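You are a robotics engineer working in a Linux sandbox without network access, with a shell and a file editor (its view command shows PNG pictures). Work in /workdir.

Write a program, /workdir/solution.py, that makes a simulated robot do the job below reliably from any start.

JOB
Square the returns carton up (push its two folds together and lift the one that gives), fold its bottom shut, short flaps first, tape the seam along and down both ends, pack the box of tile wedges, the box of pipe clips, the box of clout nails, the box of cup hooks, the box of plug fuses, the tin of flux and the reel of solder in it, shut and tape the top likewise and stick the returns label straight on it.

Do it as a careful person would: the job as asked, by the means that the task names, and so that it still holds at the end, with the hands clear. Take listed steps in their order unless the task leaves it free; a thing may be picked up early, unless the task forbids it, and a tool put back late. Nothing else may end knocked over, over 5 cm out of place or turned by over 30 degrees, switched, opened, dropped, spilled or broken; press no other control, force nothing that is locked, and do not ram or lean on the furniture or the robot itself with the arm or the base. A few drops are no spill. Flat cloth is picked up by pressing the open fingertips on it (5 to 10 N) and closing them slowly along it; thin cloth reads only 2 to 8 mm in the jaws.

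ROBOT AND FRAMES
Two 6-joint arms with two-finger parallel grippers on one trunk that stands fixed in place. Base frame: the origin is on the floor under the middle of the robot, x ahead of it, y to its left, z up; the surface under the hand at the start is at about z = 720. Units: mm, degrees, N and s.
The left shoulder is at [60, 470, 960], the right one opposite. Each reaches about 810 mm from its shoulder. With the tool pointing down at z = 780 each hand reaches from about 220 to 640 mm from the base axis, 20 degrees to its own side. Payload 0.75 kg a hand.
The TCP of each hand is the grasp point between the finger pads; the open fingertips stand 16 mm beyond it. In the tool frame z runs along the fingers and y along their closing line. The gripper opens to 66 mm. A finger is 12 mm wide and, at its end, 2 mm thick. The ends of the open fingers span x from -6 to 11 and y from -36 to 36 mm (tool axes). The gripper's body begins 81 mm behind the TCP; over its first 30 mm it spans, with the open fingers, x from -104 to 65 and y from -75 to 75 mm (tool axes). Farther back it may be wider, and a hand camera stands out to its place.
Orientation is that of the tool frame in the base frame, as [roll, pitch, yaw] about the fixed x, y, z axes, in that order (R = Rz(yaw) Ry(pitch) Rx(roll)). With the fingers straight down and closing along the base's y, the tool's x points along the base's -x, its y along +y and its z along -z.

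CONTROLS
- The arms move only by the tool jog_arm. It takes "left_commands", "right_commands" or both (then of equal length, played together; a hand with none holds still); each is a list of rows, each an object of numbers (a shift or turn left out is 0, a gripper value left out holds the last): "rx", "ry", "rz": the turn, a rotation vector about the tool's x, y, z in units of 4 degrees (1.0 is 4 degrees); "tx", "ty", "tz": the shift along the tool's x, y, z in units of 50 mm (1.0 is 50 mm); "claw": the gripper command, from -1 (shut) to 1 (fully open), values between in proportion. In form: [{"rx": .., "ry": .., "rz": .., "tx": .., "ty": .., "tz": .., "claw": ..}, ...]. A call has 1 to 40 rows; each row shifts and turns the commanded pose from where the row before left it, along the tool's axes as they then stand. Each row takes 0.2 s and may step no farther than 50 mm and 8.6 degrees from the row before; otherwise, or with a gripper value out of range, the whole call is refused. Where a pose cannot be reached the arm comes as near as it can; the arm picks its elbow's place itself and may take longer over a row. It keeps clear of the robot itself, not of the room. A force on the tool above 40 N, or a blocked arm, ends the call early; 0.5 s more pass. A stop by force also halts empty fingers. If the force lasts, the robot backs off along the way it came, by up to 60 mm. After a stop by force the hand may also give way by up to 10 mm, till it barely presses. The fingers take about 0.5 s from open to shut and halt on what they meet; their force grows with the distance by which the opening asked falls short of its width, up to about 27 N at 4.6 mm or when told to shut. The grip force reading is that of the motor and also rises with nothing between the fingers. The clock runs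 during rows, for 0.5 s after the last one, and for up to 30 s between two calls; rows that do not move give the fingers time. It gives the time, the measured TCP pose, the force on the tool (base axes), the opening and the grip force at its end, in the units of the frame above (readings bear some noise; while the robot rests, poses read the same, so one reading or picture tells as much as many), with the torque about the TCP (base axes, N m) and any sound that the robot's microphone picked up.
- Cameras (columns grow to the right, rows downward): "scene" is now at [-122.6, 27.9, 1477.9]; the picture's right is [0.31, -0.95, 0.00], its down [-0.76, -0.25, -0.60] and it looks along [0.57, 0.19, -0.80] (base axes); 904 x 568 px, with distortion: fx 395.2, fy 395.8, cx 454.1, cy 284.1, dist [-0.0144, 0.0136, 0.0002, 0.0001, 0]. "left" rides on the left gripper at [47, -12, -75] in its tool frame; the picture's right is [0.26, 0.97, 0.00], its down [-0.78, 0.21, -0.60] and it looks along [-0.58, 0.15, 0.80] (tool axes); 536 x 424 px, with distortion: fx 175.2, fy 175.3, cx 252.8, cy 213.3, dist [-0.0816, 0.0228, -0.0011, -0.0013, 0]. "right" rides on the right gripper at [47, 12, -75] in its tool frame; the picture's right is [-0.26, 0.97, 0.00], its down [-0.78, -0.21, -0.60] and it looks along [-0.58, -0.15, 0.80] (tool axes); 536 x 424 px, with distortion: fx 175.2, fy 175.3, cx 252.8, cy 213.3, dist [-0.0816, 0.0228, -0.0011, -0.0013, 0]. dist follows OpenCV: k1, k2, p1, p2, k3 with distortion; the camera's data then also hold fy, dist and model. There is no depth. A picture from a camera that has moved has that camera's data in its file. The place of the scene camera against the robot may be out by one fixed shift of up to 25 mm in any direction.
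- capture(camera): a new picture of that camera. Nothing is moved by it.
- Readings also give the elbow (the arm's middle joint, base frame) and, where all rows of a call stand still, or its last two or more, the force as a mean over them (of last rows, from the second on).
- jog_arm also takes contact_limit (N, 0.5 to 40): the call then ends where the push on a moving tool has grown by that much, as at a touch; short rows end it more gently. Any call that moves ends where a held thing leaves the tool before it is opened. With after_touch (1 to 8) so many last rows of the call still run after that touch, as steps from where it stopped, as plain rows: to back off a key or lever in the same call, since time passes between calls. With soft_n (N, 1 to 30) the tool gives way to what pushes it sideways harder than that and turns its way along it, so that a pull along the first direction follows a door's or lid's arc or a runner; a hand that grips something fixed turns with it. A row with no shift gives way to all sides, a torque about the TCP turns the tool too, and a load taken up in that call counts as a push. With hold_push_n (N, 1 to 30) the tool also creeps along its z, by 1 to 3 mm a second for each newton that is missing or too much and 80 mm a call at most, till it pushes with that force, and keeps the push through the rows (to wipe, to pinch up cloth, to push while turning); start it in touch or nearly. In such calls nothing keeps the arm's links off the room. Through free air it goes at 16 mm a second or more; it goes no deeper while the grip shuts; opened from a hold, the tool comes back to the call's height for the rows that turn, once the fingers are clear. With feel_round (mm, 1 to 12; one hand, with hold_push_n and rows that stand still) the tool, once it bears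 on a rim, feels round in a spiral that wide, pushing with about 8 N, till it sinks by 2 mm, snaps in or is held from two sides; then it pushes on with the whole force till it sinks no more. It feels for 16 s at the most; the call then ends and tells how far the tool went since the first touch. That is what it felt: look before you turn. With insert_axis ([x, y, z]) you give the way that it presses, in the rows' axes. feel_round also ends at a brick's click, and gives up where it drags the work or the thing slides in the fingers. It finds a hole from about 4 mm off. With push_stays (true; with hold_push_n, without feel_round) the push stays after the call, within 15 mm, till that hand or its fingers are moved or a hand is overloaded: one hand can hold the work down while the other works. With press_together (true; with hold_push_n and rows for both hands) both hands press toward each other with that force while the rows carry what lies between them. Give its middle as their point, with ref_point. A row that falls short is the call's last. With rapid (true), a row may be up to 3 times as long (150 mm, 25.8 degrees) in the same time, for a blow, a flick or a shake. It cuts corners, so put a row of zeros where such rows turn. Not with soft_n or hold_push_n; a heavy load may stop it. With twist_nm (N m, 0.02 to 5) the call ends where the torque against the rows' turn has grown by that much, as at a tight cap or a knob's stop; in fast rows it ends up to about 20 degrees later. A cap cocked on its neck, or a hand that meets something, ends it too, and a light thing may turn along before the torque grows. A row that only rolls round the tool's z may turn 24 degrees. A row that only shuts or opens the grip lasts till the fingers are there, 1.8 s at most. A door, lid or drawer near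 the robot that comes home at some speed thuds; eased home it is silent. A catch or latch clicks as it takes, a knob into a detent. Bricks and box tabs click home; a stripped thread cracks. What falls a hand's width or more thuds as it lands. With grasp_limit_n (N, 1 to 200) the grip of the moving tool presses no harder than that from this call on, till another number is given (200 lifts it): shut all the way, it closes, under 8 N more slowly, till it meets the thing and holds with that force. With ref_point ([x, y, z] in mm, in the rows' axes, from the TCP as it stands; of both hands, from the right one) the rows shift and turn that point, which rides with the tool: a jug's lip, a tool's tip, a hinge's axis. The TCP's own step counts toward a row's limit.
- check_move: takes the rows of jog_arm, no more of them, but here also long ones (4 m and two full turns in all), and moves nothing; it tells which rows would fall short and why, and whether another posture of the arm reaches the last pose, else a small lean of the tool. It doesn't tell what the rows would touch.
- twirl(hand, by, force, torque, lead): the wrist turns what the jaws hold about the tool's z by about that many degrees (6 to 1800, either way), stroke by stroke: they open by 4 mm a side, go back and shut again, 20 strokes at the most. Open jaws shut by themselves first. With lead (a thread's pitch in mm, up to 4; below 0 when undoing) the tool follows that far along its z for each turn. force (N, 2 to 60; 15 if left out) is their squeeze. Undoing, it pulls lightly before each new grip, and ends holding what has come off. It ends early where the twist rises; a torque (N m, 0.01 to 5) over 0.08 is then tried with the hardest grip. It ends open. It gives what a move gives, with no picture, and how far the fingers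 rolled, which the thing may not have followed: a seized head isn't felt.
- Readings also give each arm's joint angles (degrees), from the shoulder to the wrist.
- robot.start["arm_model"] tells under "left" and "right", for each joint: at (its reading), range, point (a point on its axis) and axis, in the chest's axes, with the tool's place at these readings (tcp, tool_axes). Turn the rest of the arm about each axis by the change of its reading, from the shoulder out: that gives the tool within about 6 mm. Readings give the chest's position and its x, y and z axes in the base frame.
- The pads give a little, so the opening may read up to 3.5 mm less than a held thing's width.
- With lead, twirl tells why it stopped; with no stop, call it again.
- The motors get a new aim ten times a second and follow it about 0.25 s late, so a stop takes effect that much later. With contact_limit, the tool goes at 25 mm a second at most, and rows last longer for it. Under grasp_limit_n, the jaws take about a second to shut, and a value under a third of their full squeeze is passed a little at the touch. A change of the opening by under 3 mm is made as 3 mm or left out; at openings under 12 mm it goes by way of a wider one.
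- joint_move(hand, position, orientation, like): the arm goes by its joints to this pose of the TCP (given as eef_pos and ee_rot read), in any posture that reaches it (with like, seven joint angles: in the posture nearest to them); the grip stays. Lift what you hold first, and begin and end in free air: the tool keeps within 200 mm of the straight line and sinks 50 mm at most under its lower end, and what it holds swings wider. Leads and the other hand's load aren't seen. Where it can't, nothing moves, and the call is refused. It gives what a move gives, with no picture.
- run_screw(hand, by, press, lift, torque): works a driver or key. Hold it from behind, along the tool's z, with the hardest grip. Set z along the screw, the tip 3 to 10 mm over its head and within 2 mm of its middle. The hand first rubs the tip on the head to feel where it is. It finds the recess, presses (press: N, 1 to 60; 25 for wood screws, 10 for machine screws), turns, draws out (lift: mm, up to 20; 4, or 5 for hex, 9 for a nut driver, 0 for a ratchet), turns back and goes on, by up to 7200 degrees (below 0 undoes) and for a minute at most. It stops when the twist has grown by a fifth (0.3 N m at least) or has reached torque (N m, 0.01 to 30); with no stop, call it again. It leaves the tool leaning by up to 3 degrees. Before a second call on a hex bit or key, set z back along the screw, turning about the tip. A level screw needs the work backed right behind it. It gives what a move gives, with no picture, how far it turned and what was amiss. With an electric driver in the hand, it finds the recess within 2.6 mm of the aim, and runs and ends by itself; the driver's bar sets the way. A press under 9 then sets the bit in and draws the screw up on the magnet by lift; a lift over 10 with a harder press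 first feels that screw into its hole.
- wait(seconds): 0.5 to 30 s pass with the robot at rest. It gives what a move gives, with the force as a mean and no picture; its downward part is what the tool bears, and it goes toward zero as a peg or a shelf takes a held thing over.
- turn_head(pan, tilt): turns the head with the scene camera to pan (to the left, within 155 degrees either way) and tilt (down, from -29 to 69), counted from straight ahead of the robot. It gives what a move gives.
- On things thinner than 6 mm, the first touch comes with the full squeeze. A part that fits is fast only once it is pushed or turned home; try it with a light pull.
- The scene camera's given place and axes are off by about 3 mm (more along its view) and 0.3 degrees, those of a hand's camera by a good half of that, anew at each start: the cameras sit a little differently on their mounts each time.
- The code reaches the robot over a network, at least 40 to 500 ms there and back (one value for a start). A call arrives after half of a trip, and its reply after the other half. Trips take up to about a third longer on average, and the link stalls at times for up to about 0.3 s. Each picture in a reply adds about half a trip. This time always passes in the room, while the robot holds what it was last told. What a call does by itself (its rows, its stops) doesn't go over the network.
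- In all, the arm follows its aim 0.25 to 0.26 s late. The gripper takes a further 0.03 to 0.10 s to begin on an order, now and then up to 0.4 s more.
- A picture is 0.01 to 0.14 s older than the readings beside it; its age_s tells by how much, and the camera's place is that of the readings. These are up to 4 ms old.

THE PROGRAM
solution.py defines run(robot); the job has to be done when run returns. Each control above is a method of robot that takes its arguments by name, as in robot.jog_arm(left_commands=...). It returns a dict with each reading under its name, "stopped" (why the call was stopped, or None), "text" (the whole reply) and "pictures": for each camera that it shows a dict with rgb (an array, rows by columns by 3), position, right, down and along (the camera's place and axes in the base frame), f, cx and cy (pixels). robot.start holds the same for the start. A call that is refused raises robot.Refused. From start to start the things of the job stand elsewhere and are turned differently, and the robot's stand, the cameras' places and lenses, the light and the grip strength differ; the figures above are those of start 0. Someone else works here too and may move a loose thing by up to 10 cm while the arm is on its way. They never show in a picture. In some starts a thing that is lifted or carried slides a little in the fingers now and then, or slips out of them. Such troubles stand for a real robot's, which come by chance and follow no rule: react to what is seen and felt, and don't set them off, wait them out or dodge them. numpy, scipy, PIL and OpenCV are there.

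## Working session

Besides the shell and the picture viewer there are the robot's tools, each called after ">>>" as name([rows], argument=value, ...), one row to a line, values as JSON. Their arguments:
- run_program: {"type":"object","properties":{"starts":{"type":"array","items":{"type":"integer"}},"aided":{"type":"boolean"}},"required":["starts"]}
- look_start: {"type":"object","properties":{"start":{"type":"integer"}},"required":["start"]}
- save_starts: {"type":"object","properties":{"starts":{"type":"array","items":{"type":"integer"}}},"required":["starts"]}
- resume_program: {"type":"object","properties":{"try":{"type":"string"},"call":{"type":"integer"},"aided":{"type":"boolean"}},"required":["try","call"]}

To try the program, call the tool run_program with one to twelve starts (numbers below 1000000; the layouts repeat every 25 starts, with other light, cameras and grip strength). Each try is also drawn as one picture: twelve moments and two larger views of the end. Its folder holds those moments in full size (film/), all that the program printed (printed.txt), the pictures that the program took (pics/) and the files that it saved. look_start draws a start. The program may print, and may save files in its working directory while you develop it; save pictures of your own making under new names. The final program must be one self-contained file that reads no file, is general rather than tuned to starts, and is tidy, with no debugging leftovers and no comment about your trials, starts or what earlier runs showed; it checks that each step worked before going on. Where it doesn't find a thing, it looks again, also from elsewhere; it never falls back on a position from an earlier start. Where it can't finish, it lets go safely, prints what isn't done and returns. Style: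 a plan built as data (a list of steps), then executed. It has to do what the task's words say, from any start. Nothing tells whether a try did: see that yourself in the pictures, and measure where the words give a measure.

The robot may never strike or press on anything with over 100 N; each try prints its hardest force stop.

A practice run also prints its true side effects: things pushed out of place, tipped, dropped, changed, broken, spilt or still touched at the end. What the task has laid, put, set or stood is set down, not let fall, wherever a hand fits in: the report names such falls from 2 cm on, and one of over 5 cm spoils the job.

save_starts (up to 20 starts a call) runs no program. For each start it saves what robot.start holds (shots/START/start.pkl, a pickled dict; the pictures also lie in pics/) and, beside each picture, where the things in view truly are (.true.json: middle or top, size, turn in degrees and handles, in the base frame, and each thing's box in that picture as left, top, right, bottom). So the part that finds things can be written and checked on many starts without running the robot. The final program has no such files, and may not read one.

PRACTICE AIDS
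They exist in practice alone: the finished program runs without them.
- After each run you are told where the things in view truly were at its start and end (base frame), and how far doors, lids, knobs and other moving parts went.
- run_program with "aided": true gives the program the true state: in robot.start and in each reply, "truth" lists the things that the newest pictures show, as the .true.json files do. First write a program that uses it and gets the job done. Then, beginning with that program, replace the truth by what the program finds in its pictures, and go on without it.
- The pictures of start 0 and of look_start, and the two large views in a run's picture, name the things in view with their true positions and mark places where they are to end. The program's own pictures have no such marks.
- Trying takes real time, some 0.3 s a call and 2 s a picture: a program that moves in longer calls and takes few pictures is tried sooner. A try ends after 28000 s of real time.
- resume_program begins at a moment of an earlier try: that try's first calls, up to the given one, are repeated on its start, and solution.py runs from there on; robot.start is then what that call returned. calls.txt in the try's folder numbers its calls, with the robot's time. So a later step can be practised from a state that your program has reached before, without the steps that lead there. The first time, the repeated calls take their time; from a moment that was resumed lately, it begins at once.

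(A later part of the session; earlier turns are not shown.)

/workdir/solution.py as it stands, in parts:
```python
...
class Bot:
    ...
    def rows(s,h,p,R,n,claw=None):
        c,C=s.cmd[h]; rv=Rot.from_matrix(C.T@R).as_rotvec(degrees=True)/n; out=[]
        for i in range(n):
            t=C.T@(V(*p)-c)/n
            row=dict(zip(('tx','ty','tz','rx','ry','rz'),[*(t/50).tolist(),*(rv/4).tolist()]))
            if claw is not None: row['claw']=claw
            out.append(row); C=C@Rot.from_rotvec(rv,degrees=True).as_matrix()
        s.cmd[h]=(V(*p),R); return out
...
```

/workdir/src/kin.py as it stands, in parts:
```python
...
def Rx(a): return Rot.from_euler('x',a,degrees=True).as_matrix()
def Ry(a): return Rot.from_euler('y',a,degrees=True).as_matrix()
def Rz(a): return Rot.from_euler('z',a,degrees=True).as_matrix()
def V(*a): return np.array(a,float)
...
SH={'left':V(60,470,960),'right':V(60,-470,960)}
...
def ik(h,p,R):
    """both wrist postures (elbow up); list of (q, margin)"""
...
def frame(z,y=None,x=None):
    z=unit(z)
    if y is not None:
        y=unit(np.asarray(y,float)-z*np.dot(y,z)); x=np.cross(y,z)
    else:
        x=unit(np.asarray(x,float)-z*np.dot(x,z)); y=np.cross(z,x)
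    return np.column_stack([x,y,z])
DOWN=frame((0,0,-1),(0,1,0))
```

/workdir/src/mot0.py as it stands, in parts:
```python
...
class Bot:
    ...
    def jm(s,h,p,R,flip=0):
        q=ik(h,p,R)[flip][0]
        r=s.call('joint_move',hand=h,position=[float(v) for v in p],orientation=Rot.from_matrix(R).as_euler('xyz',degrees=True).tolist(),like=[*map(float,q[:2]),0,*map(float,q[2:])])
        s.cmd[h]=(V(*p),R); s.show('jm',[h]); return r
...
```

View /workdir/w/m.jpg

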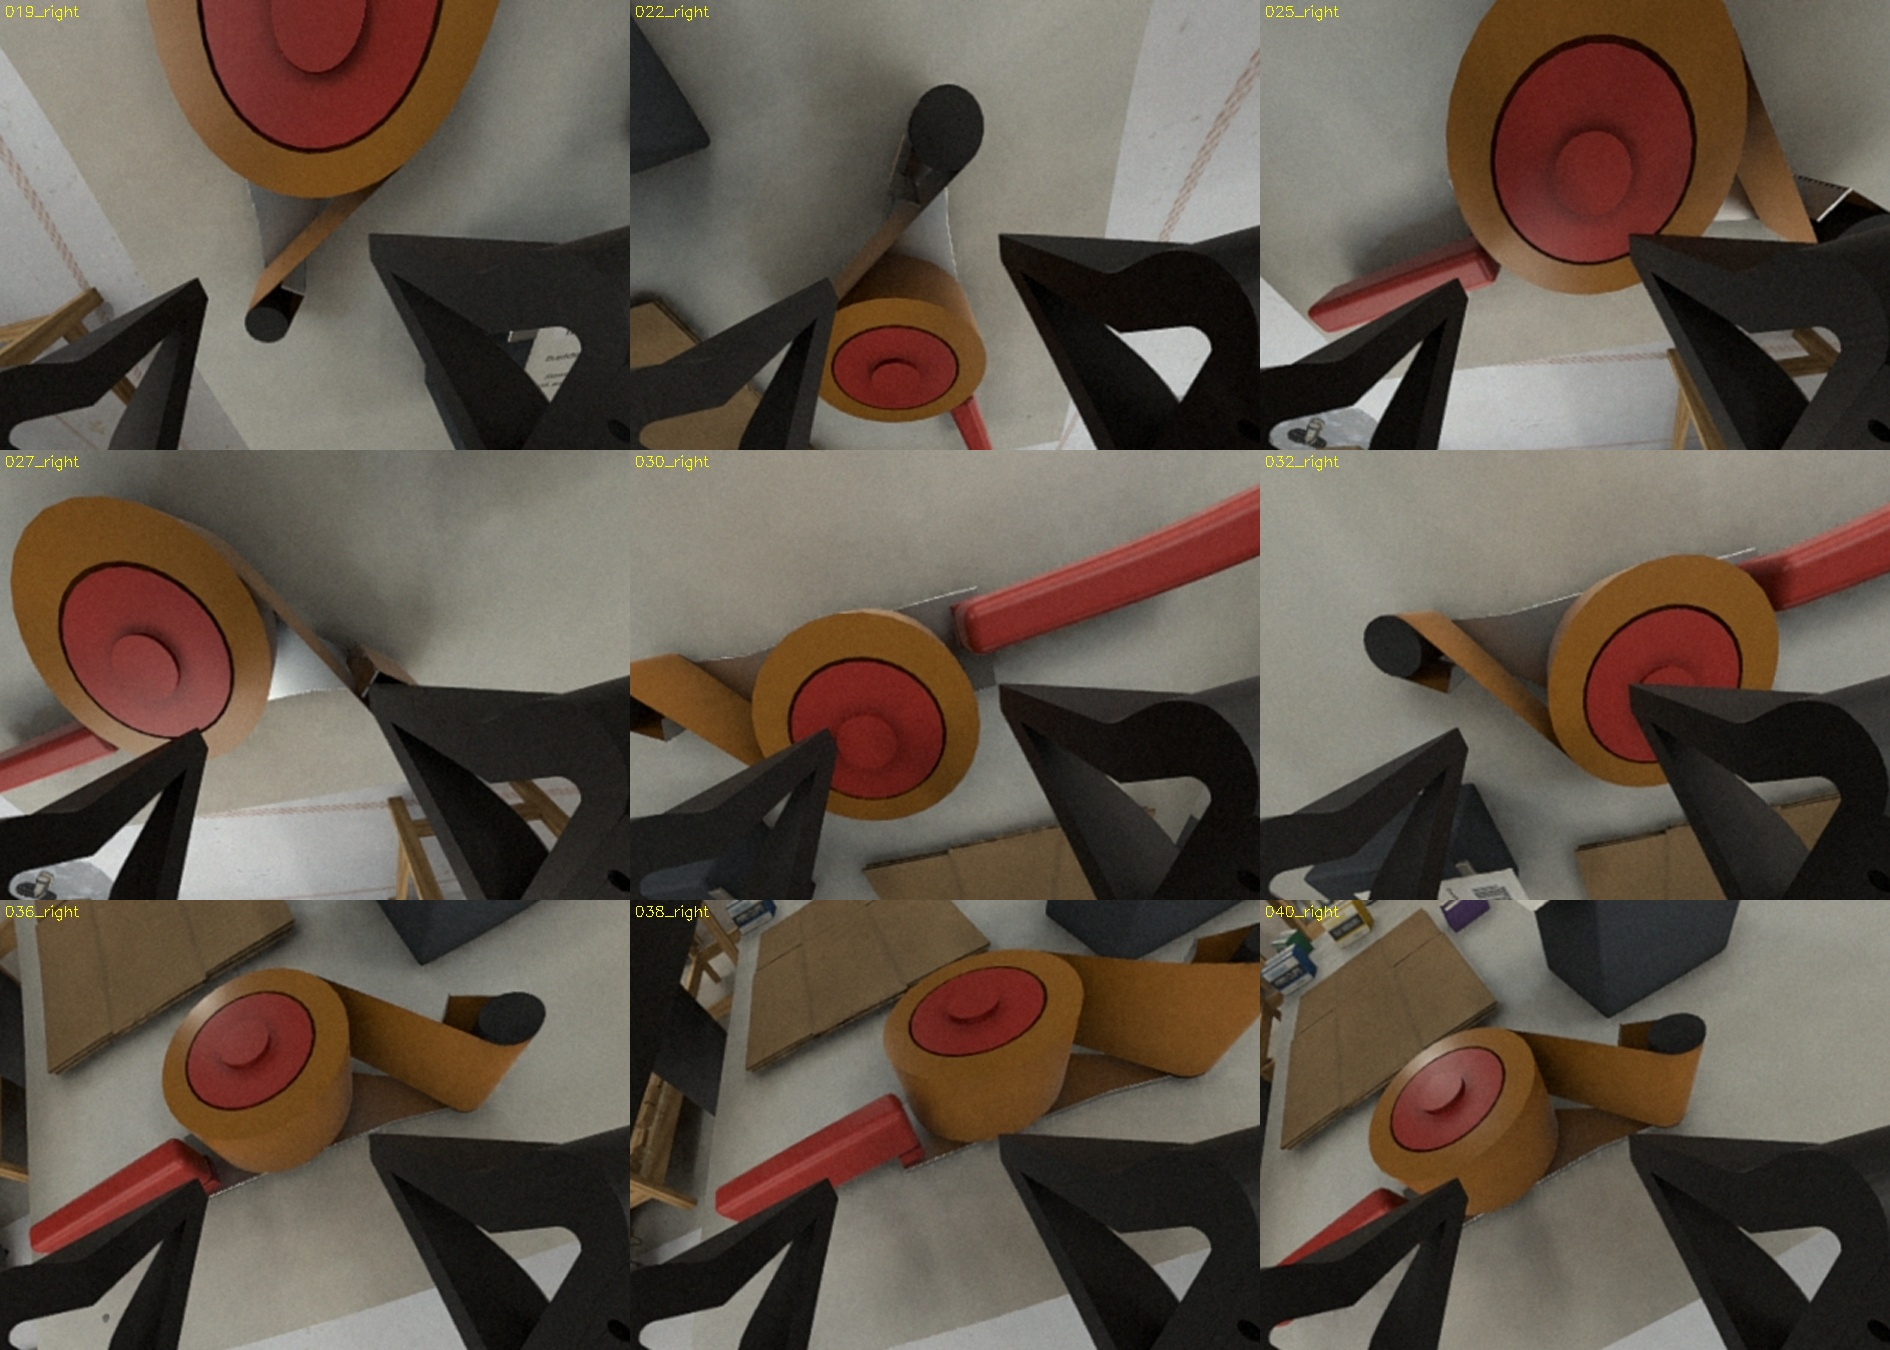

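```bash
cd /workdir; cat > w/vis.py <<'EOF'
import json,cv2,numpy as np
exec(open('/workdir/src/kin.py').read())
def load(f):
    f=f[:-4] if f.endswith('.png') else f
    d=json.load(open(f+'.json')); d['rgb']=cv2.imread(f+'.png')[:,:,::-1].copy()
    for k in('position','right','down','along','dist'): d[k]=np.array(d[k],float)
    return d
def proj(c,P):
    Q=np.asarray(P,float)-c['position']; z=Q@c['along']; z=np.where(z>1,z,np.nan); x=Q@c['right']/z; y=Q@c['down']/z
    k1,k2,p1,p2,k3=c['dist']; r=x*x+y*y; g=1+k1*r+k2*r*r+k3*r**3
    return np.stack([c['f']*(x*g+2*p1*x*y+p2*(r+2*x*x))+c['cx'],c['fy']*(y*g+p1*(r+2*y*y)+2*p2*x*y)+c['cy']],-1)
def ray(c,uv):
    K=np.array([[c['f'],0,c['cx']],[0,c['fy'],c['cy']],[0,0,1]])
    n=cv2.undistortPointsIter(np.asarray(uv,float).reshape(-1,1,2),K,c['dist'],None,None,(3,30,1e-6)).reshape(-1,2)
    return (n[:,:1]*c['right']+n[:,1:]*c['down']+c['along']).reshape(np.shape(uv)[:-1]+(3,))
def onz(c,uv,z):
    d=ray(c,uv); return c['position']+d*((z-c['position'][2])/d[...,2])[...,None]
def ortho(c,x0,x1,y0,y1,z,s=1.0,grid=0):
    xs=np.arange(x1,x0,-1/s); ys=np.arange(y1,y0,-1/s)
    X,Y=np.meshgrid(xs,ys,indexing='ij'); uv=np.nan_to_num(proj(c,np.stack([X,Y,X*0+z],-1)),nan=-9).astype(np.float32)
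    im=cv2.remap(c['rgb'][:,:,::-1],uv[...,0],uv[...,1],cv2.INTER_CUBIC)
    if grid:
        for x in range(int(np.ceil(x0/grid)*grid),int(x1),grid):
            r=int((x1-x)*s); im[r,::4]=(0,255,0); cv2.putText(im,str(x),(0,r),0,0.4,(0,255,255),1)
        for y in range(int(np.ceil(y0/grid)*grid),int(y1),grid):
            r=int((y1-y)*s); im[::4,min(r,im.shape[1]-1)]=(0,255,0); cv2.putText(im,str(y),(r,12),0,0.4,(0,255,255),1)
    return im
EOF
python3 - <<'EOF'
exec(open('/workdir/w/vis.py').read())
R='/workdir/runs/005_start7/pics/'
ims=[ortho(load(R+n),250,600,-610,-430,z,2.6,20) for n,z in [('022_right',774),('030_right',774),('030_right',760),('027_right',774)]]
cv2.imwrite('/workdir/w/m.jpg',np.hstack(ims))
EOF
```

```text
(no output)
```

View /workdir/w/m.jpg

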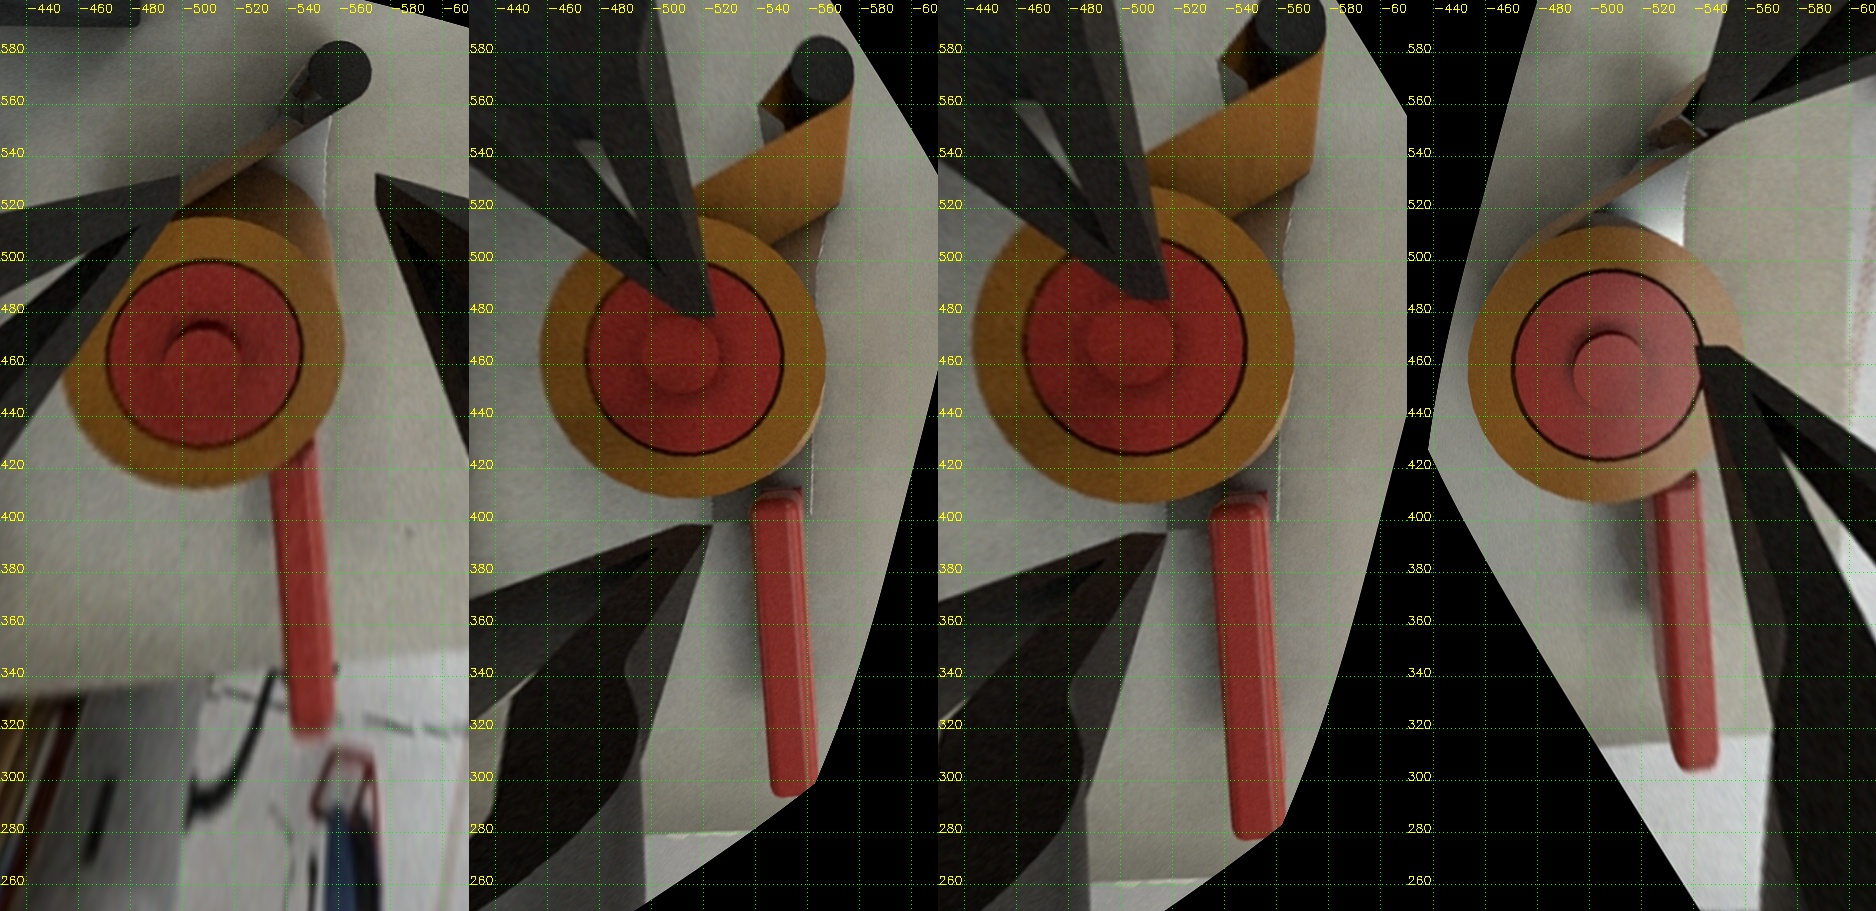

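```bash
cd /workdir; cat > src/mot0.py <<'EOF'
import pickle,time
class Unreachable(Exception): pass
def rotvec(R): return Rot.from_matrix(R).as_rotvec(degrees=True)
def rotm(v): return Rot.from_rotvec(v,degrees=True).as_matrix()
def ang(A,B): return float(np.linalg.norm(rotvec(A.T@B)))
class Bot:
    def __init__(s,robot):
        s.r=robot; s.last=robot.start; s.cmd={}; s.claw={'left':1,'right':1}; s.n=0; s.log=open('log.txt','w'); s.T={}; s.t0=time.time(); s.npic=0
        try:
            for h in SH: s.cmd[h]=s.pose(h)
        except KeyError: pass
        s.note(robot.start)
    def note(s,r):
        tr=r.get('truth')
        if tr:
            for t in (tr['things'] if isinstance(tr,dict) else tr): s.T[t['name']]=dict(t,seen=s.n)
    def pose(s,h): return V(*s.last[h+'_eef_pos']),Rot.from_euler('xyz',s.last[h+'_ee_rot'],degrees=True).as_matrix()
    def q(s,h): a=s.last[h+'_joint angles']; return V(*a[:2],*a[3:])
    def say(s,*a): print(*a,file=s.log,flush=True)
    def call(s,name,**k):
        s.n+=1
        r=getattr(s.r,name)(**k)
        if 'left_eef_pos' in r: s.last=r
        if name=='capture': s.note(r)
        return r
    def show(s,tag,hs=('left','right')):
        I=lambda v:' '.join('%.0f'%x for x in v); F=lambda v:' '.join('%.1f'%x for x in v)
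        for h in hs:
            p,R=s.pose(h); c,C=s.cmd[h]
            snd=[l for l in s.last['text'].split('\n') if 'sound' in l or 'heard' in l]
            s.say(s.n,tag,h[0],'p',I(p),'| e',I(p-c),'| r',I(rotvec(R@C.T)),'| F',I(s.last[h+'_contact_force']),'| T',F(s.last[h+'_torque']),'| w',s.last[h+'_gripper_width'],'| q',I(s.q(h)),(s.last['stopped'] or '')[:110],*snd)
    def jm(s,h,p,R,flip=0):
        q=ik(h,p,R)[flip][0]
        r=s.call('joint_move',hand=h,position=[float(v) for v in p],orientation=Rot.from_matrix(R).as_euler('xyz',degrees=True).tolist(),like=[*map(float,q[:2]),0,*map(float,q[2:])])
        s.cmd[h]=(V(*p),R); s.show('jm',[h]); return r
    def play(s,tr,tag='',**k):
        """tr: hand -> list of (p,R,claw) per row"""
        n=max(len(t) for t in tr.values())
        tr={h:list(t)+[t[-1]]*(n-len(t)) for h,t in tr.items()}
        for h,t in tr.items():
            q=s.q(h)
            for i,(p,R,_) in enumerate(t):
                sol=ik(h,p,R)
                if not sol: raise Unreachable(f'{tag} {h} row {i} {p}')
                q,m=min(sol,key=lambda a:np.abs(a[0]-q).sum())
                if m<0: raise Unreachable(f'{tag} {h} row {i} {p} q {q}')
        for a in range(0,n,40):
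            args={}
            for h,t in tr.items():
                c,C=s.cmd[h]; rows=[]
                for p,R,cl in t[a:a+40]:
                    row=dict(zip(('tx','ty','tz','rx','ry','rz'),[*(C.T@(p-c)/50).tolist(),*(rotvec(C.T@R)/4).tolist()]))
                    if cl is not None: row['claw']=float(cl); s.claw[h]=cl
                    rows.append(row); c,C=p,R
                s.cmd[h]=(c,C); args[h+'_commands']=rows
            r=s.call('jog_arm',**args,**k); s.show(tag,list(tr))
            if r['stopped']:
                for h in tr: s.cmd[h]=s.pose(h)
                break
        return r
    def line(s,a,b,step=25,turn=8,claw=None,n=None):
        (c,C),(p,R)=a[:2],b[:2]; p=V(*p)
        n=n or int(max(1,np.ceil(np.linalg.norm(p-c)/step),np.ceil(ang(C,R)/turn))); rv=rotvec(C.T@R)
        return [(c+(p-c)*i/n,C@rotm(rv*i/n),claw) for i in range(1,n+1)]
    def path(s,h,ws,step=25,turn=8,claw=None):
        out=[]; a=s.cmd[h]
        for w in ws:
            w=(V(*w[0]),a[1] if w[1] is None else w[1]); out+=s.line(a,w,step,turn,claw); a=w
        return out
    def go(s,h,p,R=None,step=25,turn=8,claw=None,tag='go',**k):
        return s.play({h:s.path(h,[(p,R)],step,turn,claw)},tag,**k)
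    def by(s,h,d,**k): return s.go(h,s.cmd[h][0]+V(*d),**k)
    def settle(s,h,p,R=None,it=2,tol=1.5):
        for i in range(it):
            m,M=s.pose(h); c,C=s.cmd[h]; e=V(*p)-m
            if np.linalg.norm(e)<tol: break
            s.go(h,c+e,C if R is None else R@M.T@C,tag='settle')
    def grip(s,h,cl,**k): return s.play({h:[(*s.cmd[h],cl)]},'grip',**k)
    def cap(s,c,tag=''):
        r=s.call('capture',camera=c); pic=r['pictures'][c]; s.npic+=1
        s.say(s.n,'cap',c,tag)
        pickle.dump(dict(pic=pic,truth=r.get('truth'),read={k:v for k,v in s.last.items() if k not in('pictures','truth')}),open(f'c{s.n:03d}_{c}.pkl','wb'))
        return pic
    def carton(s):
        o=[]
        for n,t in s.T.items():
            if t['seen']!=s.n: continue
            if n=='returns carton': o.append(f"C {t['centre']} y{t['yaw']} t{t['tilt']}")
            elif 'now' in t: o.append(''.join(w[0] for w in n.split()[2:])+f"={t['now']:.0f}")
            elif 'gun' in n: o.append(f"gun {t['centre']} y{t['yaw']} t{t['tilt']} h{t.get('handles')}")
            elif 'tape' in n: o.append(str(t))
        s.say('   ',' '.join(o))
    def see(s,c='scene',tag=''): p=s.cap(c,tag); s.carton(); return p
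EOF
cat > src/e1.py <<'EOF'
def run(robot):
    b=Bot(robot)
    b.jm('left',(300,450,1000),DOWN); b.jm('right',(300,-450,1000),DOWN)
    b.say(robot.check_move(right_commands=[{'tz':1}]))
    b.call('turn_head',pan=-20,tilt=30)
    cam=b.cap('scene'); p=cam['position']+cam['along']*420
    for i,R in enumerate([frame(-cam['right'],cam['down']),frame(-cam['right'],cam['along'])]):
        try:
            b.jm('right',p-60*cam['right'],R,flip=int(np.argmax([a[1] for a in ik('right',p-60*cam['right'],R)]))); b.cap('scene')
            if i==0: b.grip('right',-1); b.cap('scene'); b.cap('right'); b.grip('right',1)
        except Exception as e: b.say(e)
    b.jm('right',(300,-450,1000),DOWN)
    b.call('turn_head',pan=-20,tilt=50)
    # gun
    u=Rz(5)@V(1,0,0); hp=V(332,-548,749)+u*42; R=Rz(5)@DOWN
    b.go('right',hp+V(0,0,100),R); b.go('right',hp+V(0,0,-2),R); b.settle('right',hp+V(0,0,-3),R); b.see('right'); b.see()
    b.grip('right',-1); b.see()
    b.by('right',(0,0,40),step=8); b.see(); b.see('right'); b.by('right',(0,0,100),step=15); b.call('wait',seconds=3); b.show('wait',['right']); b.see(); b.see('right')
    b.go('right',(400,-350,1050),Rz(0)@Rx(45)@DOWN,turn=5); b.see()
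    b.go('right',(400,-350,1050),Rz(0)@Rx(90)@DOWN,turn=5); b.see(); b.see('right')
    b.call('wait',seconds=3); b.see()
    b.go('right',(400,-350,1050),Ry(45)@Rx(90)@DOWN,turn=5); b.see()
    b.go('right',(400,-350,1050),Ry(90)@Rx(90)@DOWN,turn=5); b.see(); b.see('right')
    b.say(time.time()-b.t0)
EOF
cat src/kin.py src/mot0.py src/e1.py > solution.py
```

```text
(no output)
```

>>> run_program(starts=[7], aided=true)

```text
start 7: the program ran to its end; ended at 56 s after 42 calls; force stops 0; side effects: returns gun is still touched; picture: runs/006_start7/film.png
truly, at the start (base frame, mm): returns carton middle [390.0, -75.0, 722.0], turned -90.0 degrees; box of tile wedges middle [391.0, 173.0, 738.0], turned -16.0 degrees; returns carton inside top [345.0, -75.0, 808.0], turned -90.0 degrees; box of pipe clips middle [247.0, 144.0, 737.0], turned -10.0 degrees; box of clout nails middle [556.0, 247.0, 736.0], turned 45.0 degrees; box of cup hooks middle [244.0, 295.0, 734.0], turned -54.0 degrees; box of plug fuses middle [572.0, -89.0, 731.0], turned -177.0 degrees; tin of flux middle [621.0, 72.0, 737.0], turned -66.0 degrees; reel of solder middle [452.0, 312.0, 734.0], turned -78.0 degrees; returns label middle [615.0, -395.0, 795.0], turned -90.0 degrees; returns carton front bottom flap middle [296.0, -75.0, 722.0], turned to 0.0 degrees (shut 90.0, open 0.0); returns carton left bottom flap middle [300.0, -40.0, 729.0], turned to 0.0 degrees (shut 90.0, open 0.0); returns carton left wall middle [390.0, -40.0, 729.0], turned to 2.0 degrees (shut 90.0, open 0.0); returns carton back bottom flap middle [296.0, -245.0, 732.0], turned to 0.0 degrees (shut 90.0, open 0.0); returns carton back wall middle [390.0, -245.0, 732.0],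 turned to 178.0 degrees (shut 90.0, open 0.0); returns carton left top flap middle [480.0, -40.0, 729.0], turned to 0.0 degrees (shut 90.0, open 0.0)
truly, at the end (base frame, mm): returns carton middle [390.0, -75.0, 722.0], turned -90.0 degrees; box of tile wedges middle [391.0, 173.0, 738.0], turned -16.0 degrees; returns carton inside top [345.0, -75.0, 808.0], turned -90.0 degrees; box of pipe clips middle [247.0, 144.0, 737.0], turned -10.0 degrees; box of clout nails middle [556.0, 247.0, 736.0], turned 45.0 degrees; box of cup hooks middle [244.0, 295.0, 734.0], turned -54.0 degrees; box of plug fuses middle [572.0, -89.0, 731.0], turned -177.0 degrees; tin of flux middle [621.0, 72.0, 737.0], turned -66.0 degrees; reel of solder middle [452.0, 312.0, 734.0], turned -78.0 degrees; red tape gun middle [400.0, -314.0, 981.0], turned 102.0 degrees; returns carton back wall middle [390.0, -245.0, 732.0], turned to 178.0 degrees (shut 90.0, open 0.0); returns carton right bottom flap middle [300.0, -280.0, 725.0], turned to -0.0 degrees (shut 90.0, open 0.0); returns carton back bottom flap middle [296.0, -245.0, 732.0], turned to 0.0 degrees (shut 90.0, open 0.0); returns carton back top flap middle [484.0, -245.0, 732.0], turned to 0.0 degrees (shut 90.0, open 0.0); label feeder middle [641.0, -395.0, 757.0], turned -90.0 degrees; returns carton front bottom flap middle [296.0, -75.0, 722.0], turned to 0.0 degrees (shut 90.0, open 0.0)
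truly, parts that move: returns carton front bottom flap turns from 90 (shut) to 0 (open) degrees: 0 at the start, 0 to 0 on the way, 0 at the end; returns carton left bottom flap turns from 90 (shut) to 0 (open) degrees: 0 at the start, 0 to 0 on the way, 0 at the end; returns carton left wall turns from 90 (shut) to 0 (open) degrees: 2 at the start, 2 to 2 on the way, 2 at the end; returns carton back bottom flap turns from 90 (shut) to 0 (open) degrees: 0 at the start, 0 to 0 on the way, 0 at the end; returns carton back wall turns from 90 (shut) to 0 (open) degrees: 178 at the start, 178 to 178 on the way, 178 at the end; returns carton left top flap turns from 90 (shut) to 0 (open) degrees: 0 at the start, 0 to 0 on the way, 0 at the end; returns carton back top flap turns from 90 (shut) to 0 (open) degrees: 0 at the start, 0 to 0 on the way, 0 at the end; returns carton right wall turns from 90 (shut) to 0 (open) degrees: 2 at the start, 2 to 2 on the way, 2 at the end
```

```bash
cd /workdir; R=runs/006_start7; grep -v " cap " $R/log.txt | sed 's/C \[.*t0 //; s/ [a-z]*=[-0-9]*//g' | cut -c1-200; cat > w/cm.py <<'EOF'
import sys,cv2,numpy as np,glob,os,pickle
# usage: cm.py run cols scale crop(x0,y0,x1,y1 or -) pattern...   -> w/m.jpg
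run,cols,sc,crop=sys.argv[1],int(sys.argv[2]),float(sys.argv[3]),sys.argv[4]
if not os.path.isdir(run): run=sorted(glob.glob(f'/workdir/runs/{int(run):03d}_*'))[-1]
ims=[]
for f in sys.argv[5:]:
    c=crop
    if ':' in f: f,c=f.split(':')
    if f.isdigit(): f='%03d*'%int(f)
    for g in sorted(glob.glob(f'{run}/c{f}.pkl')):
        im=pickle.load(open(g,'rb'))['pic']['rgb'][:,:,::-1]
        if c!='-': x0,y0,x1,y1=map(int,c.split(',')); im=im[y0:y1,x0:x1]
        im=(255*(im/255.)**float(os.environ.get('G',0.8))).astype(np.uint8)
        im=cv2.resize(im,None,fx=sc,fy=sc,interpolation=cv2.INTER_CUBIC if sc>1 else cv2.INTER_AREA)
        cv2.putText(im,os.path.basename(g)[1:-4],(4,16),0,0.5,(0,255,255),1); ims.append(im)
H=max(i.shape[0] for i in ims); W=max(i.shape[1] for i in ims)
ims=[cv2.copyMakeBorder(i,0,H-i.shape[0],0,W-i.shape[1],0) for i in ims]
while len(ims)%cols: ims.append(ims[0]*0)
im=np.vstack([np.hstack(ims[i:i+cols]) for i in range(0,len(ims),cols)]); cv2.imwrite('/workdir/w/m.jpg',im); print(im.shape)
EOF
ls $R/*.pkl | xargs -n1 basename | tr '\n' ' '; G=0.6 python3 w/cm.py 6 3 1.0 250,100,750,450 '*scene'
```

```text
1 jm l p 300 449 996 | e 0 -1 -4 | r -0 1 0 | F 3 0 1 | T -0.0 0.1 0.1 | w 66.0 | q 5 -20 123 0 78 5 
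2 jm r p 300 -449 996 | e 0 1 -4 | r -0 1 0 | F 4 1 1 | T 0.0 0.1 -0.0 | w 66.0 | q 5 -20 123 0 78 5 
{'stopped': None, 'text': 'every row is in reach', 'every row is in reach': '', 'truth': [{'name': 'returns carton', 'centre': [390.0, -75.0, 722.0], 'size': [240.0, 101.0, 4.0], 'yaw': -90.0, 'tilt':
5 jm r p 265 -101 1293 | e 4 6 -16 | r -2 1 0 | F 0 -1 -2 | T -0.0 0.1 0.1 | w 66.0 | q 53 -24 106 59 20 -118 
7 grip r p 264 -101 1296 | e 3 5 -13 | r -1 1 0 | F 0 2 -0 | T 0.0 -0.1 -0.1 | w 0.0 | q 53 -24 106 61 20 -120 
10 grip r p 264 -101 1296 | e 4 5 -14 | r -2 1 0 | F 1 1 -2 | T 0.1 0.0 -0.1 | w 65.5 | q 53 -24 106 60 20 -118 
11 jm r p 264 -101 1297 | e 3 5 -12 | r -1 1 0 | F 2 1 -1 | T 0.1 0.0 -0.1 | w 65.5 | q 53 -24 106 -120 -20 -28 
13 jm r p 301 -450 996 | e 1 -0 -4 | r -0 1 0 | F 4 0 0 | T -0.0 -0.1 0.0 | w 65.5 | q 5 -20 123 -0 78 5 
15 go r p 367 -543 846 | e -7 1 -3 | r 0 1 0 | F -2 1 1 | T -0.0 0.1 0.0 | w 65.5 | q -13 8 125 0 48 -19 
16 go r p 373 -545 748 | e -1 -1 1 | r 0 0 0 | F 2 0 3 | T 0.0 0.1 0.0 | w 65.5 | q -14 24 127 0 29 -19 
17 settle r p 374 -545 744 | e -1 -1 -1 | r 0 0 -0 | F 1 0 2 | T 0.0 0.1 0.0 | w 65.5 | q -14 25 127 0 28 -19 
18 settle r p 374 -545 744 | e -1 -1 -3 | r 0 0 -0 | F -0 -1 1 | T -0.0 -0.1 -0.0 | w 65.5 | q -14 25 127 0 28 -19 
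    h[[332.0, -548.0, 749.0]]
    h[[332.0, -548.0, 749.0]]
21 grip r p 373 -544 744 | e -1 -1 -3 | r 0 0 -0 | F 0 0 3 | T 0.1 0.1 -0.1 | w 22.0 | q -13 25 127 -1 28 -17 
    h[[332.0, -544.0, 749.0]]
23 go r p 366 -542 776 | e -8 1 -12 | r 0 2 -0 | F 2 -0 -7 | T -0.2 0.1 -0.1 | w 21.8 | q -13 19 127 -1 35 -18 
    gun [417.0, -517.0, 770.0] y6.0 t10 h[[327.0, -543.0, 786.0]]
    gun [417.0, -516.0, 770.0] y6.0 t10 h[[327.0, -543.0, 786.0]]
26 go r p 366 -543 872 | e -9 0 -15 | r 0 2 0 | F 1 -1 -8 | T -0.1 0.2 0.0 | w 21.8 | q -13 5 123 -1 55 -18 
27 wait r p 367 -543 873 | e -7 0 -14 | r 0 2 0 | F 1 -1 -6 | T -0.1 0.2 0.0 | w 21.8 | q -13 5 122 -1 55 -18 
    gun [414.0, -522.0, 843.0] y4.0 t34 h[[339.0, -545.0, 896.0]]
    gun [414.0, -522.0, 843.0] y4.0 t35 h[[339.0, -545.0, 896.0]]
30 go r p 399 -354 1028 | e -1 -4 -22 | r -1 3 -1 | F 1 0 -6 | T -0.3 0.2 -0.0 | w 21.8 | q -4 0 107 44 82 -12 
    gun [445.0, -321.0, 1006.0] y23.0 t54 h[[369.0, -366.0, 1040.0]]
32 go r p 399 -349 1043 | e -1 1 -7 | r -2 3 0 | F 0 0 -3 | T -0.3 0.3 -0.1 | w 21.8 | q -13 12 118 80 99 -38 
    gun [440.0, -308.0, 1046.0] y36.0 t90 h[[363.0, -364.0, 1041.0]]
    gun [440.0, -308.0, 1046.0] y36.0 t90 h[[363.0, -364.0, 1041.0]]
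    gun [440.0, -308.0, 1046.0] y36.0 t90 h[[363.0, -364.0, 1040.0]]
37 go r p 397 -349 1042 | e -3 1 -8 | r -1 2 0 | F -0 0 -3 | T -0.3 0.2 -0.0 | w 21.8 | q -13 12 119 80 100 6 
    gun [433.0, -311.0, 1006.0] y47.0 t111 h[[373.0, -362.0, 1058.0]]
39 go r p 397 -349 1042 | e -3 1 -8 | r -1 1 0 | F -1 0 -4 | T -0.2 0.1 0.0 | w 21.8 | q -13 12 119 80 100 50 
    gun [400.0, -314.0, 981.0] y102.0 t119 h[[393.0, -361.0, 1064.0]]
    gun [400.0, -314.0, 981.0] y102.0 t119 h[[393.0, -361.0, 1064.0]]
28.8819260597229
c004_scene.pkl c006_scene.pkl c008_scene.pkl c009_right.pkl c012_scene.pkl c019_right.pkl c020_scene.pkl c022_scene.pkl c024_scene.pkl c025_right.pkl c028_scene.pkl c029_right.pkl c031_scene.pkl c033_scene.pkl c034_right.pkl c036_scene.pkl c038_scene.pkl c040_scene.pkl c041_right.pkl (1750, 1500, 3)
```

View /workdir/w/m.jpg

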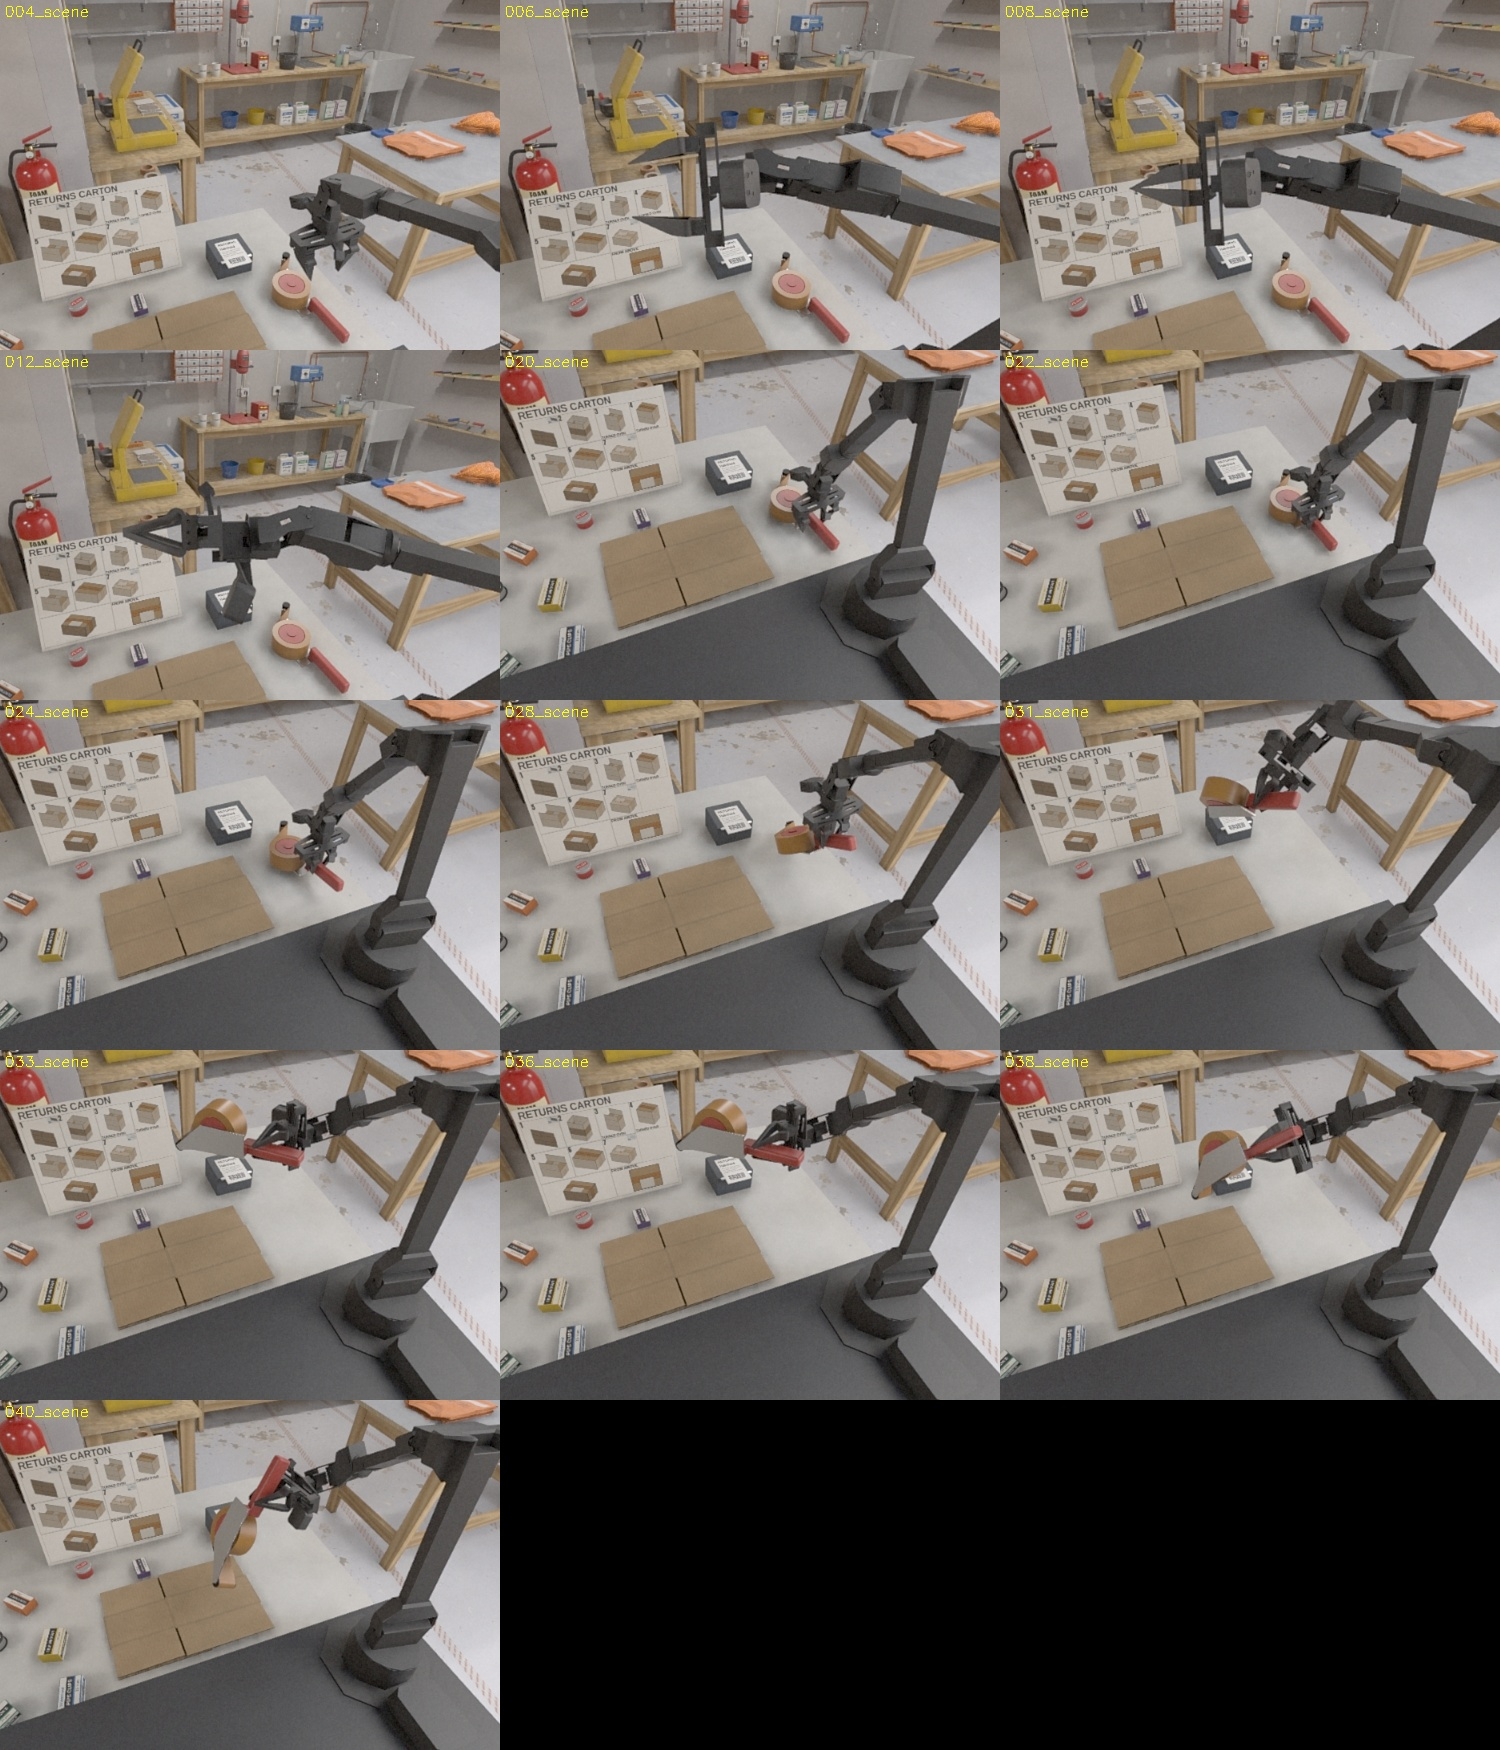

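```bash
cd /workdir; cat >> w/vis.py <<'EOF'
import pickle,glob
def cp(run,n):
    d=sorted(glob.glob(f'/workdir/runs/{int(run):03d}_*'))[-1]
    return pickle.load(open(glob.glob(f'{d}/c{n:03d}_*.pkl')[0],'rb'))
def rpose(rd,h): return V(*rd[h+'_eef_pos']),Rot.from_euler('xyz',rd[h+'_ee_rot'],degrees=True).as_matrix()
def plane(c,o,A,B,a0,a1,b0,b1,s=2,grid=20,gam=0.6):
    a=np.arange(a0,a1,1/s); b=np.arange(b0,b1,1/s); Aa,Bb=np.meshgrid(a,b)
    uv=np.nan_to_num(proj(c,o+Aa[...,None]*A+Bb[...,None]*B),nan=-9).astype(np.float32)
    im=cv2.remap(c['rgb'][:,:,::-1],uv[...,0],uv[...,1],cv2.INTER_CUBIC); im=(255*(im/255.)**gam).astype(np.uint8)
    if grid:
      for x in range(int(np.ceil(a0/grid)*grid),int(a1),grid):
        r=int((x-a0)*s); im[::4,r]=(0,255,0); cv2.putText(im,str(x),(r,10),0,0.33,(0,255,255),1)
      for x in range(int(np.ceil(b0/grid)*grid),int(b1),grid):
        r=int((x-b0)*s); im[r,::4]=(0,255,0); cv2.putText(im,str(x),(0,r),0,0.33,(0,255,255),1)
    return im
EOF
python3 - <<'EOF'
exec(open('/workdir/w/vis.py').read())
ims=[]
for n,ax in((6,1),(8,1),(12,0)):
    d=cp(6,n); p,R=rpose(d['read'],'right')
    ims.append(plane(d['pic'],p,R[:,ax],R[:,2],-120,120,-300,40,2.2))
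cv2.imwrite('/workdir/w/m.jpg',np.hstack(ims))
EOF
```

```text
(no output)
```

View /workdir/w/m.jpg

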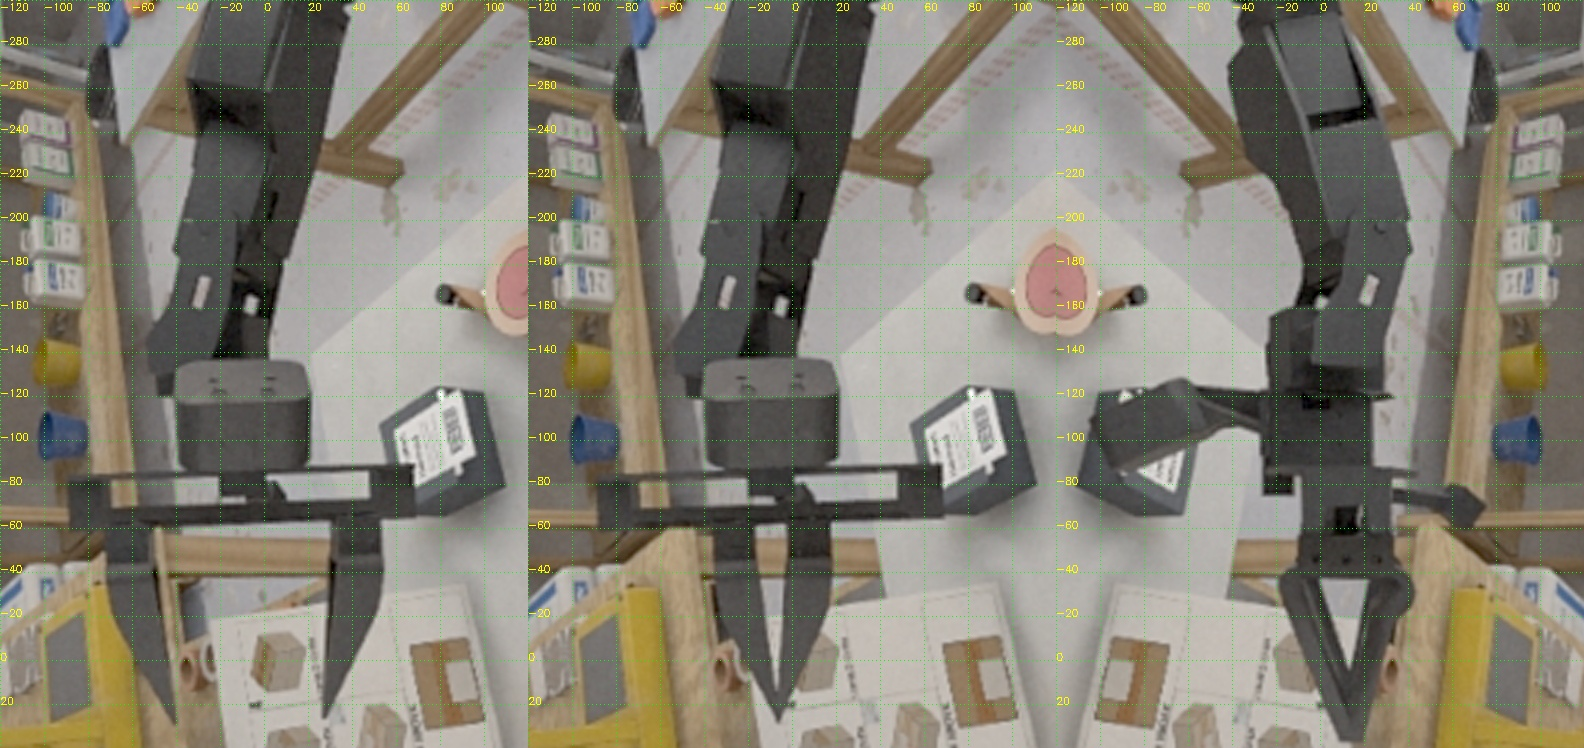

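```bash
cd /workdir
cat > src/e2.py <<'EOF'
def run(robot):
    b=Bot(robot)
    b.jm('left',(300,450,1000),DOWN); b.jm('right',(300,-450,1000),DOWN)
    b.call('turn_head',pan=-10,tilt=50)
    RL=frame((0,-1,-1),x=(0,-1,1)); RR=frame((0,1,-1.2),y=(0,1,1))
    tip=lambda p,R: V(*p)-R[:,2]*16
    b.go('left',tip((390,75,800),RL),RL); 
    b.play({'right':b.path('right',[(tip((390,-385,850),RR),RR)],claw=-1)})
    b.go('left',tip((390,65,735),RL),step=8); b.go('right',tip((390,-385,735),RR),step=8)
    b.by('left',(0,0,-8),step=4); b.by('right',(0,0,-14),step=4); b.see(); b.see('left'); b.see('right')
    b.by('left',(0,-20,0),step=4)
    for i in range(5): b.by('right',(0,8,0),step=4)
    b.see()
    for i in range(4): b.by('right',(0,2,10),step=4); b.see()
    FR=V(390,-195,722)
    for th in (20,30,45,60,75,90,100):
        t=np.radians(th); b.go('right',tip(FR+V(0,-np.cos(t),np.sin(t))*155+V(0,15,0),RR),step=8); b.see()
    b.by('right',(0,-60,0),step=5); b.see()
    b.by('right',(0,-60,60),step=5); b.see()
    b.call('wait',seconds=5); b.see()
EOF
cat src/kin.py src/mot0.py src/e2.py > solution.py
```

```text
(no output)
```

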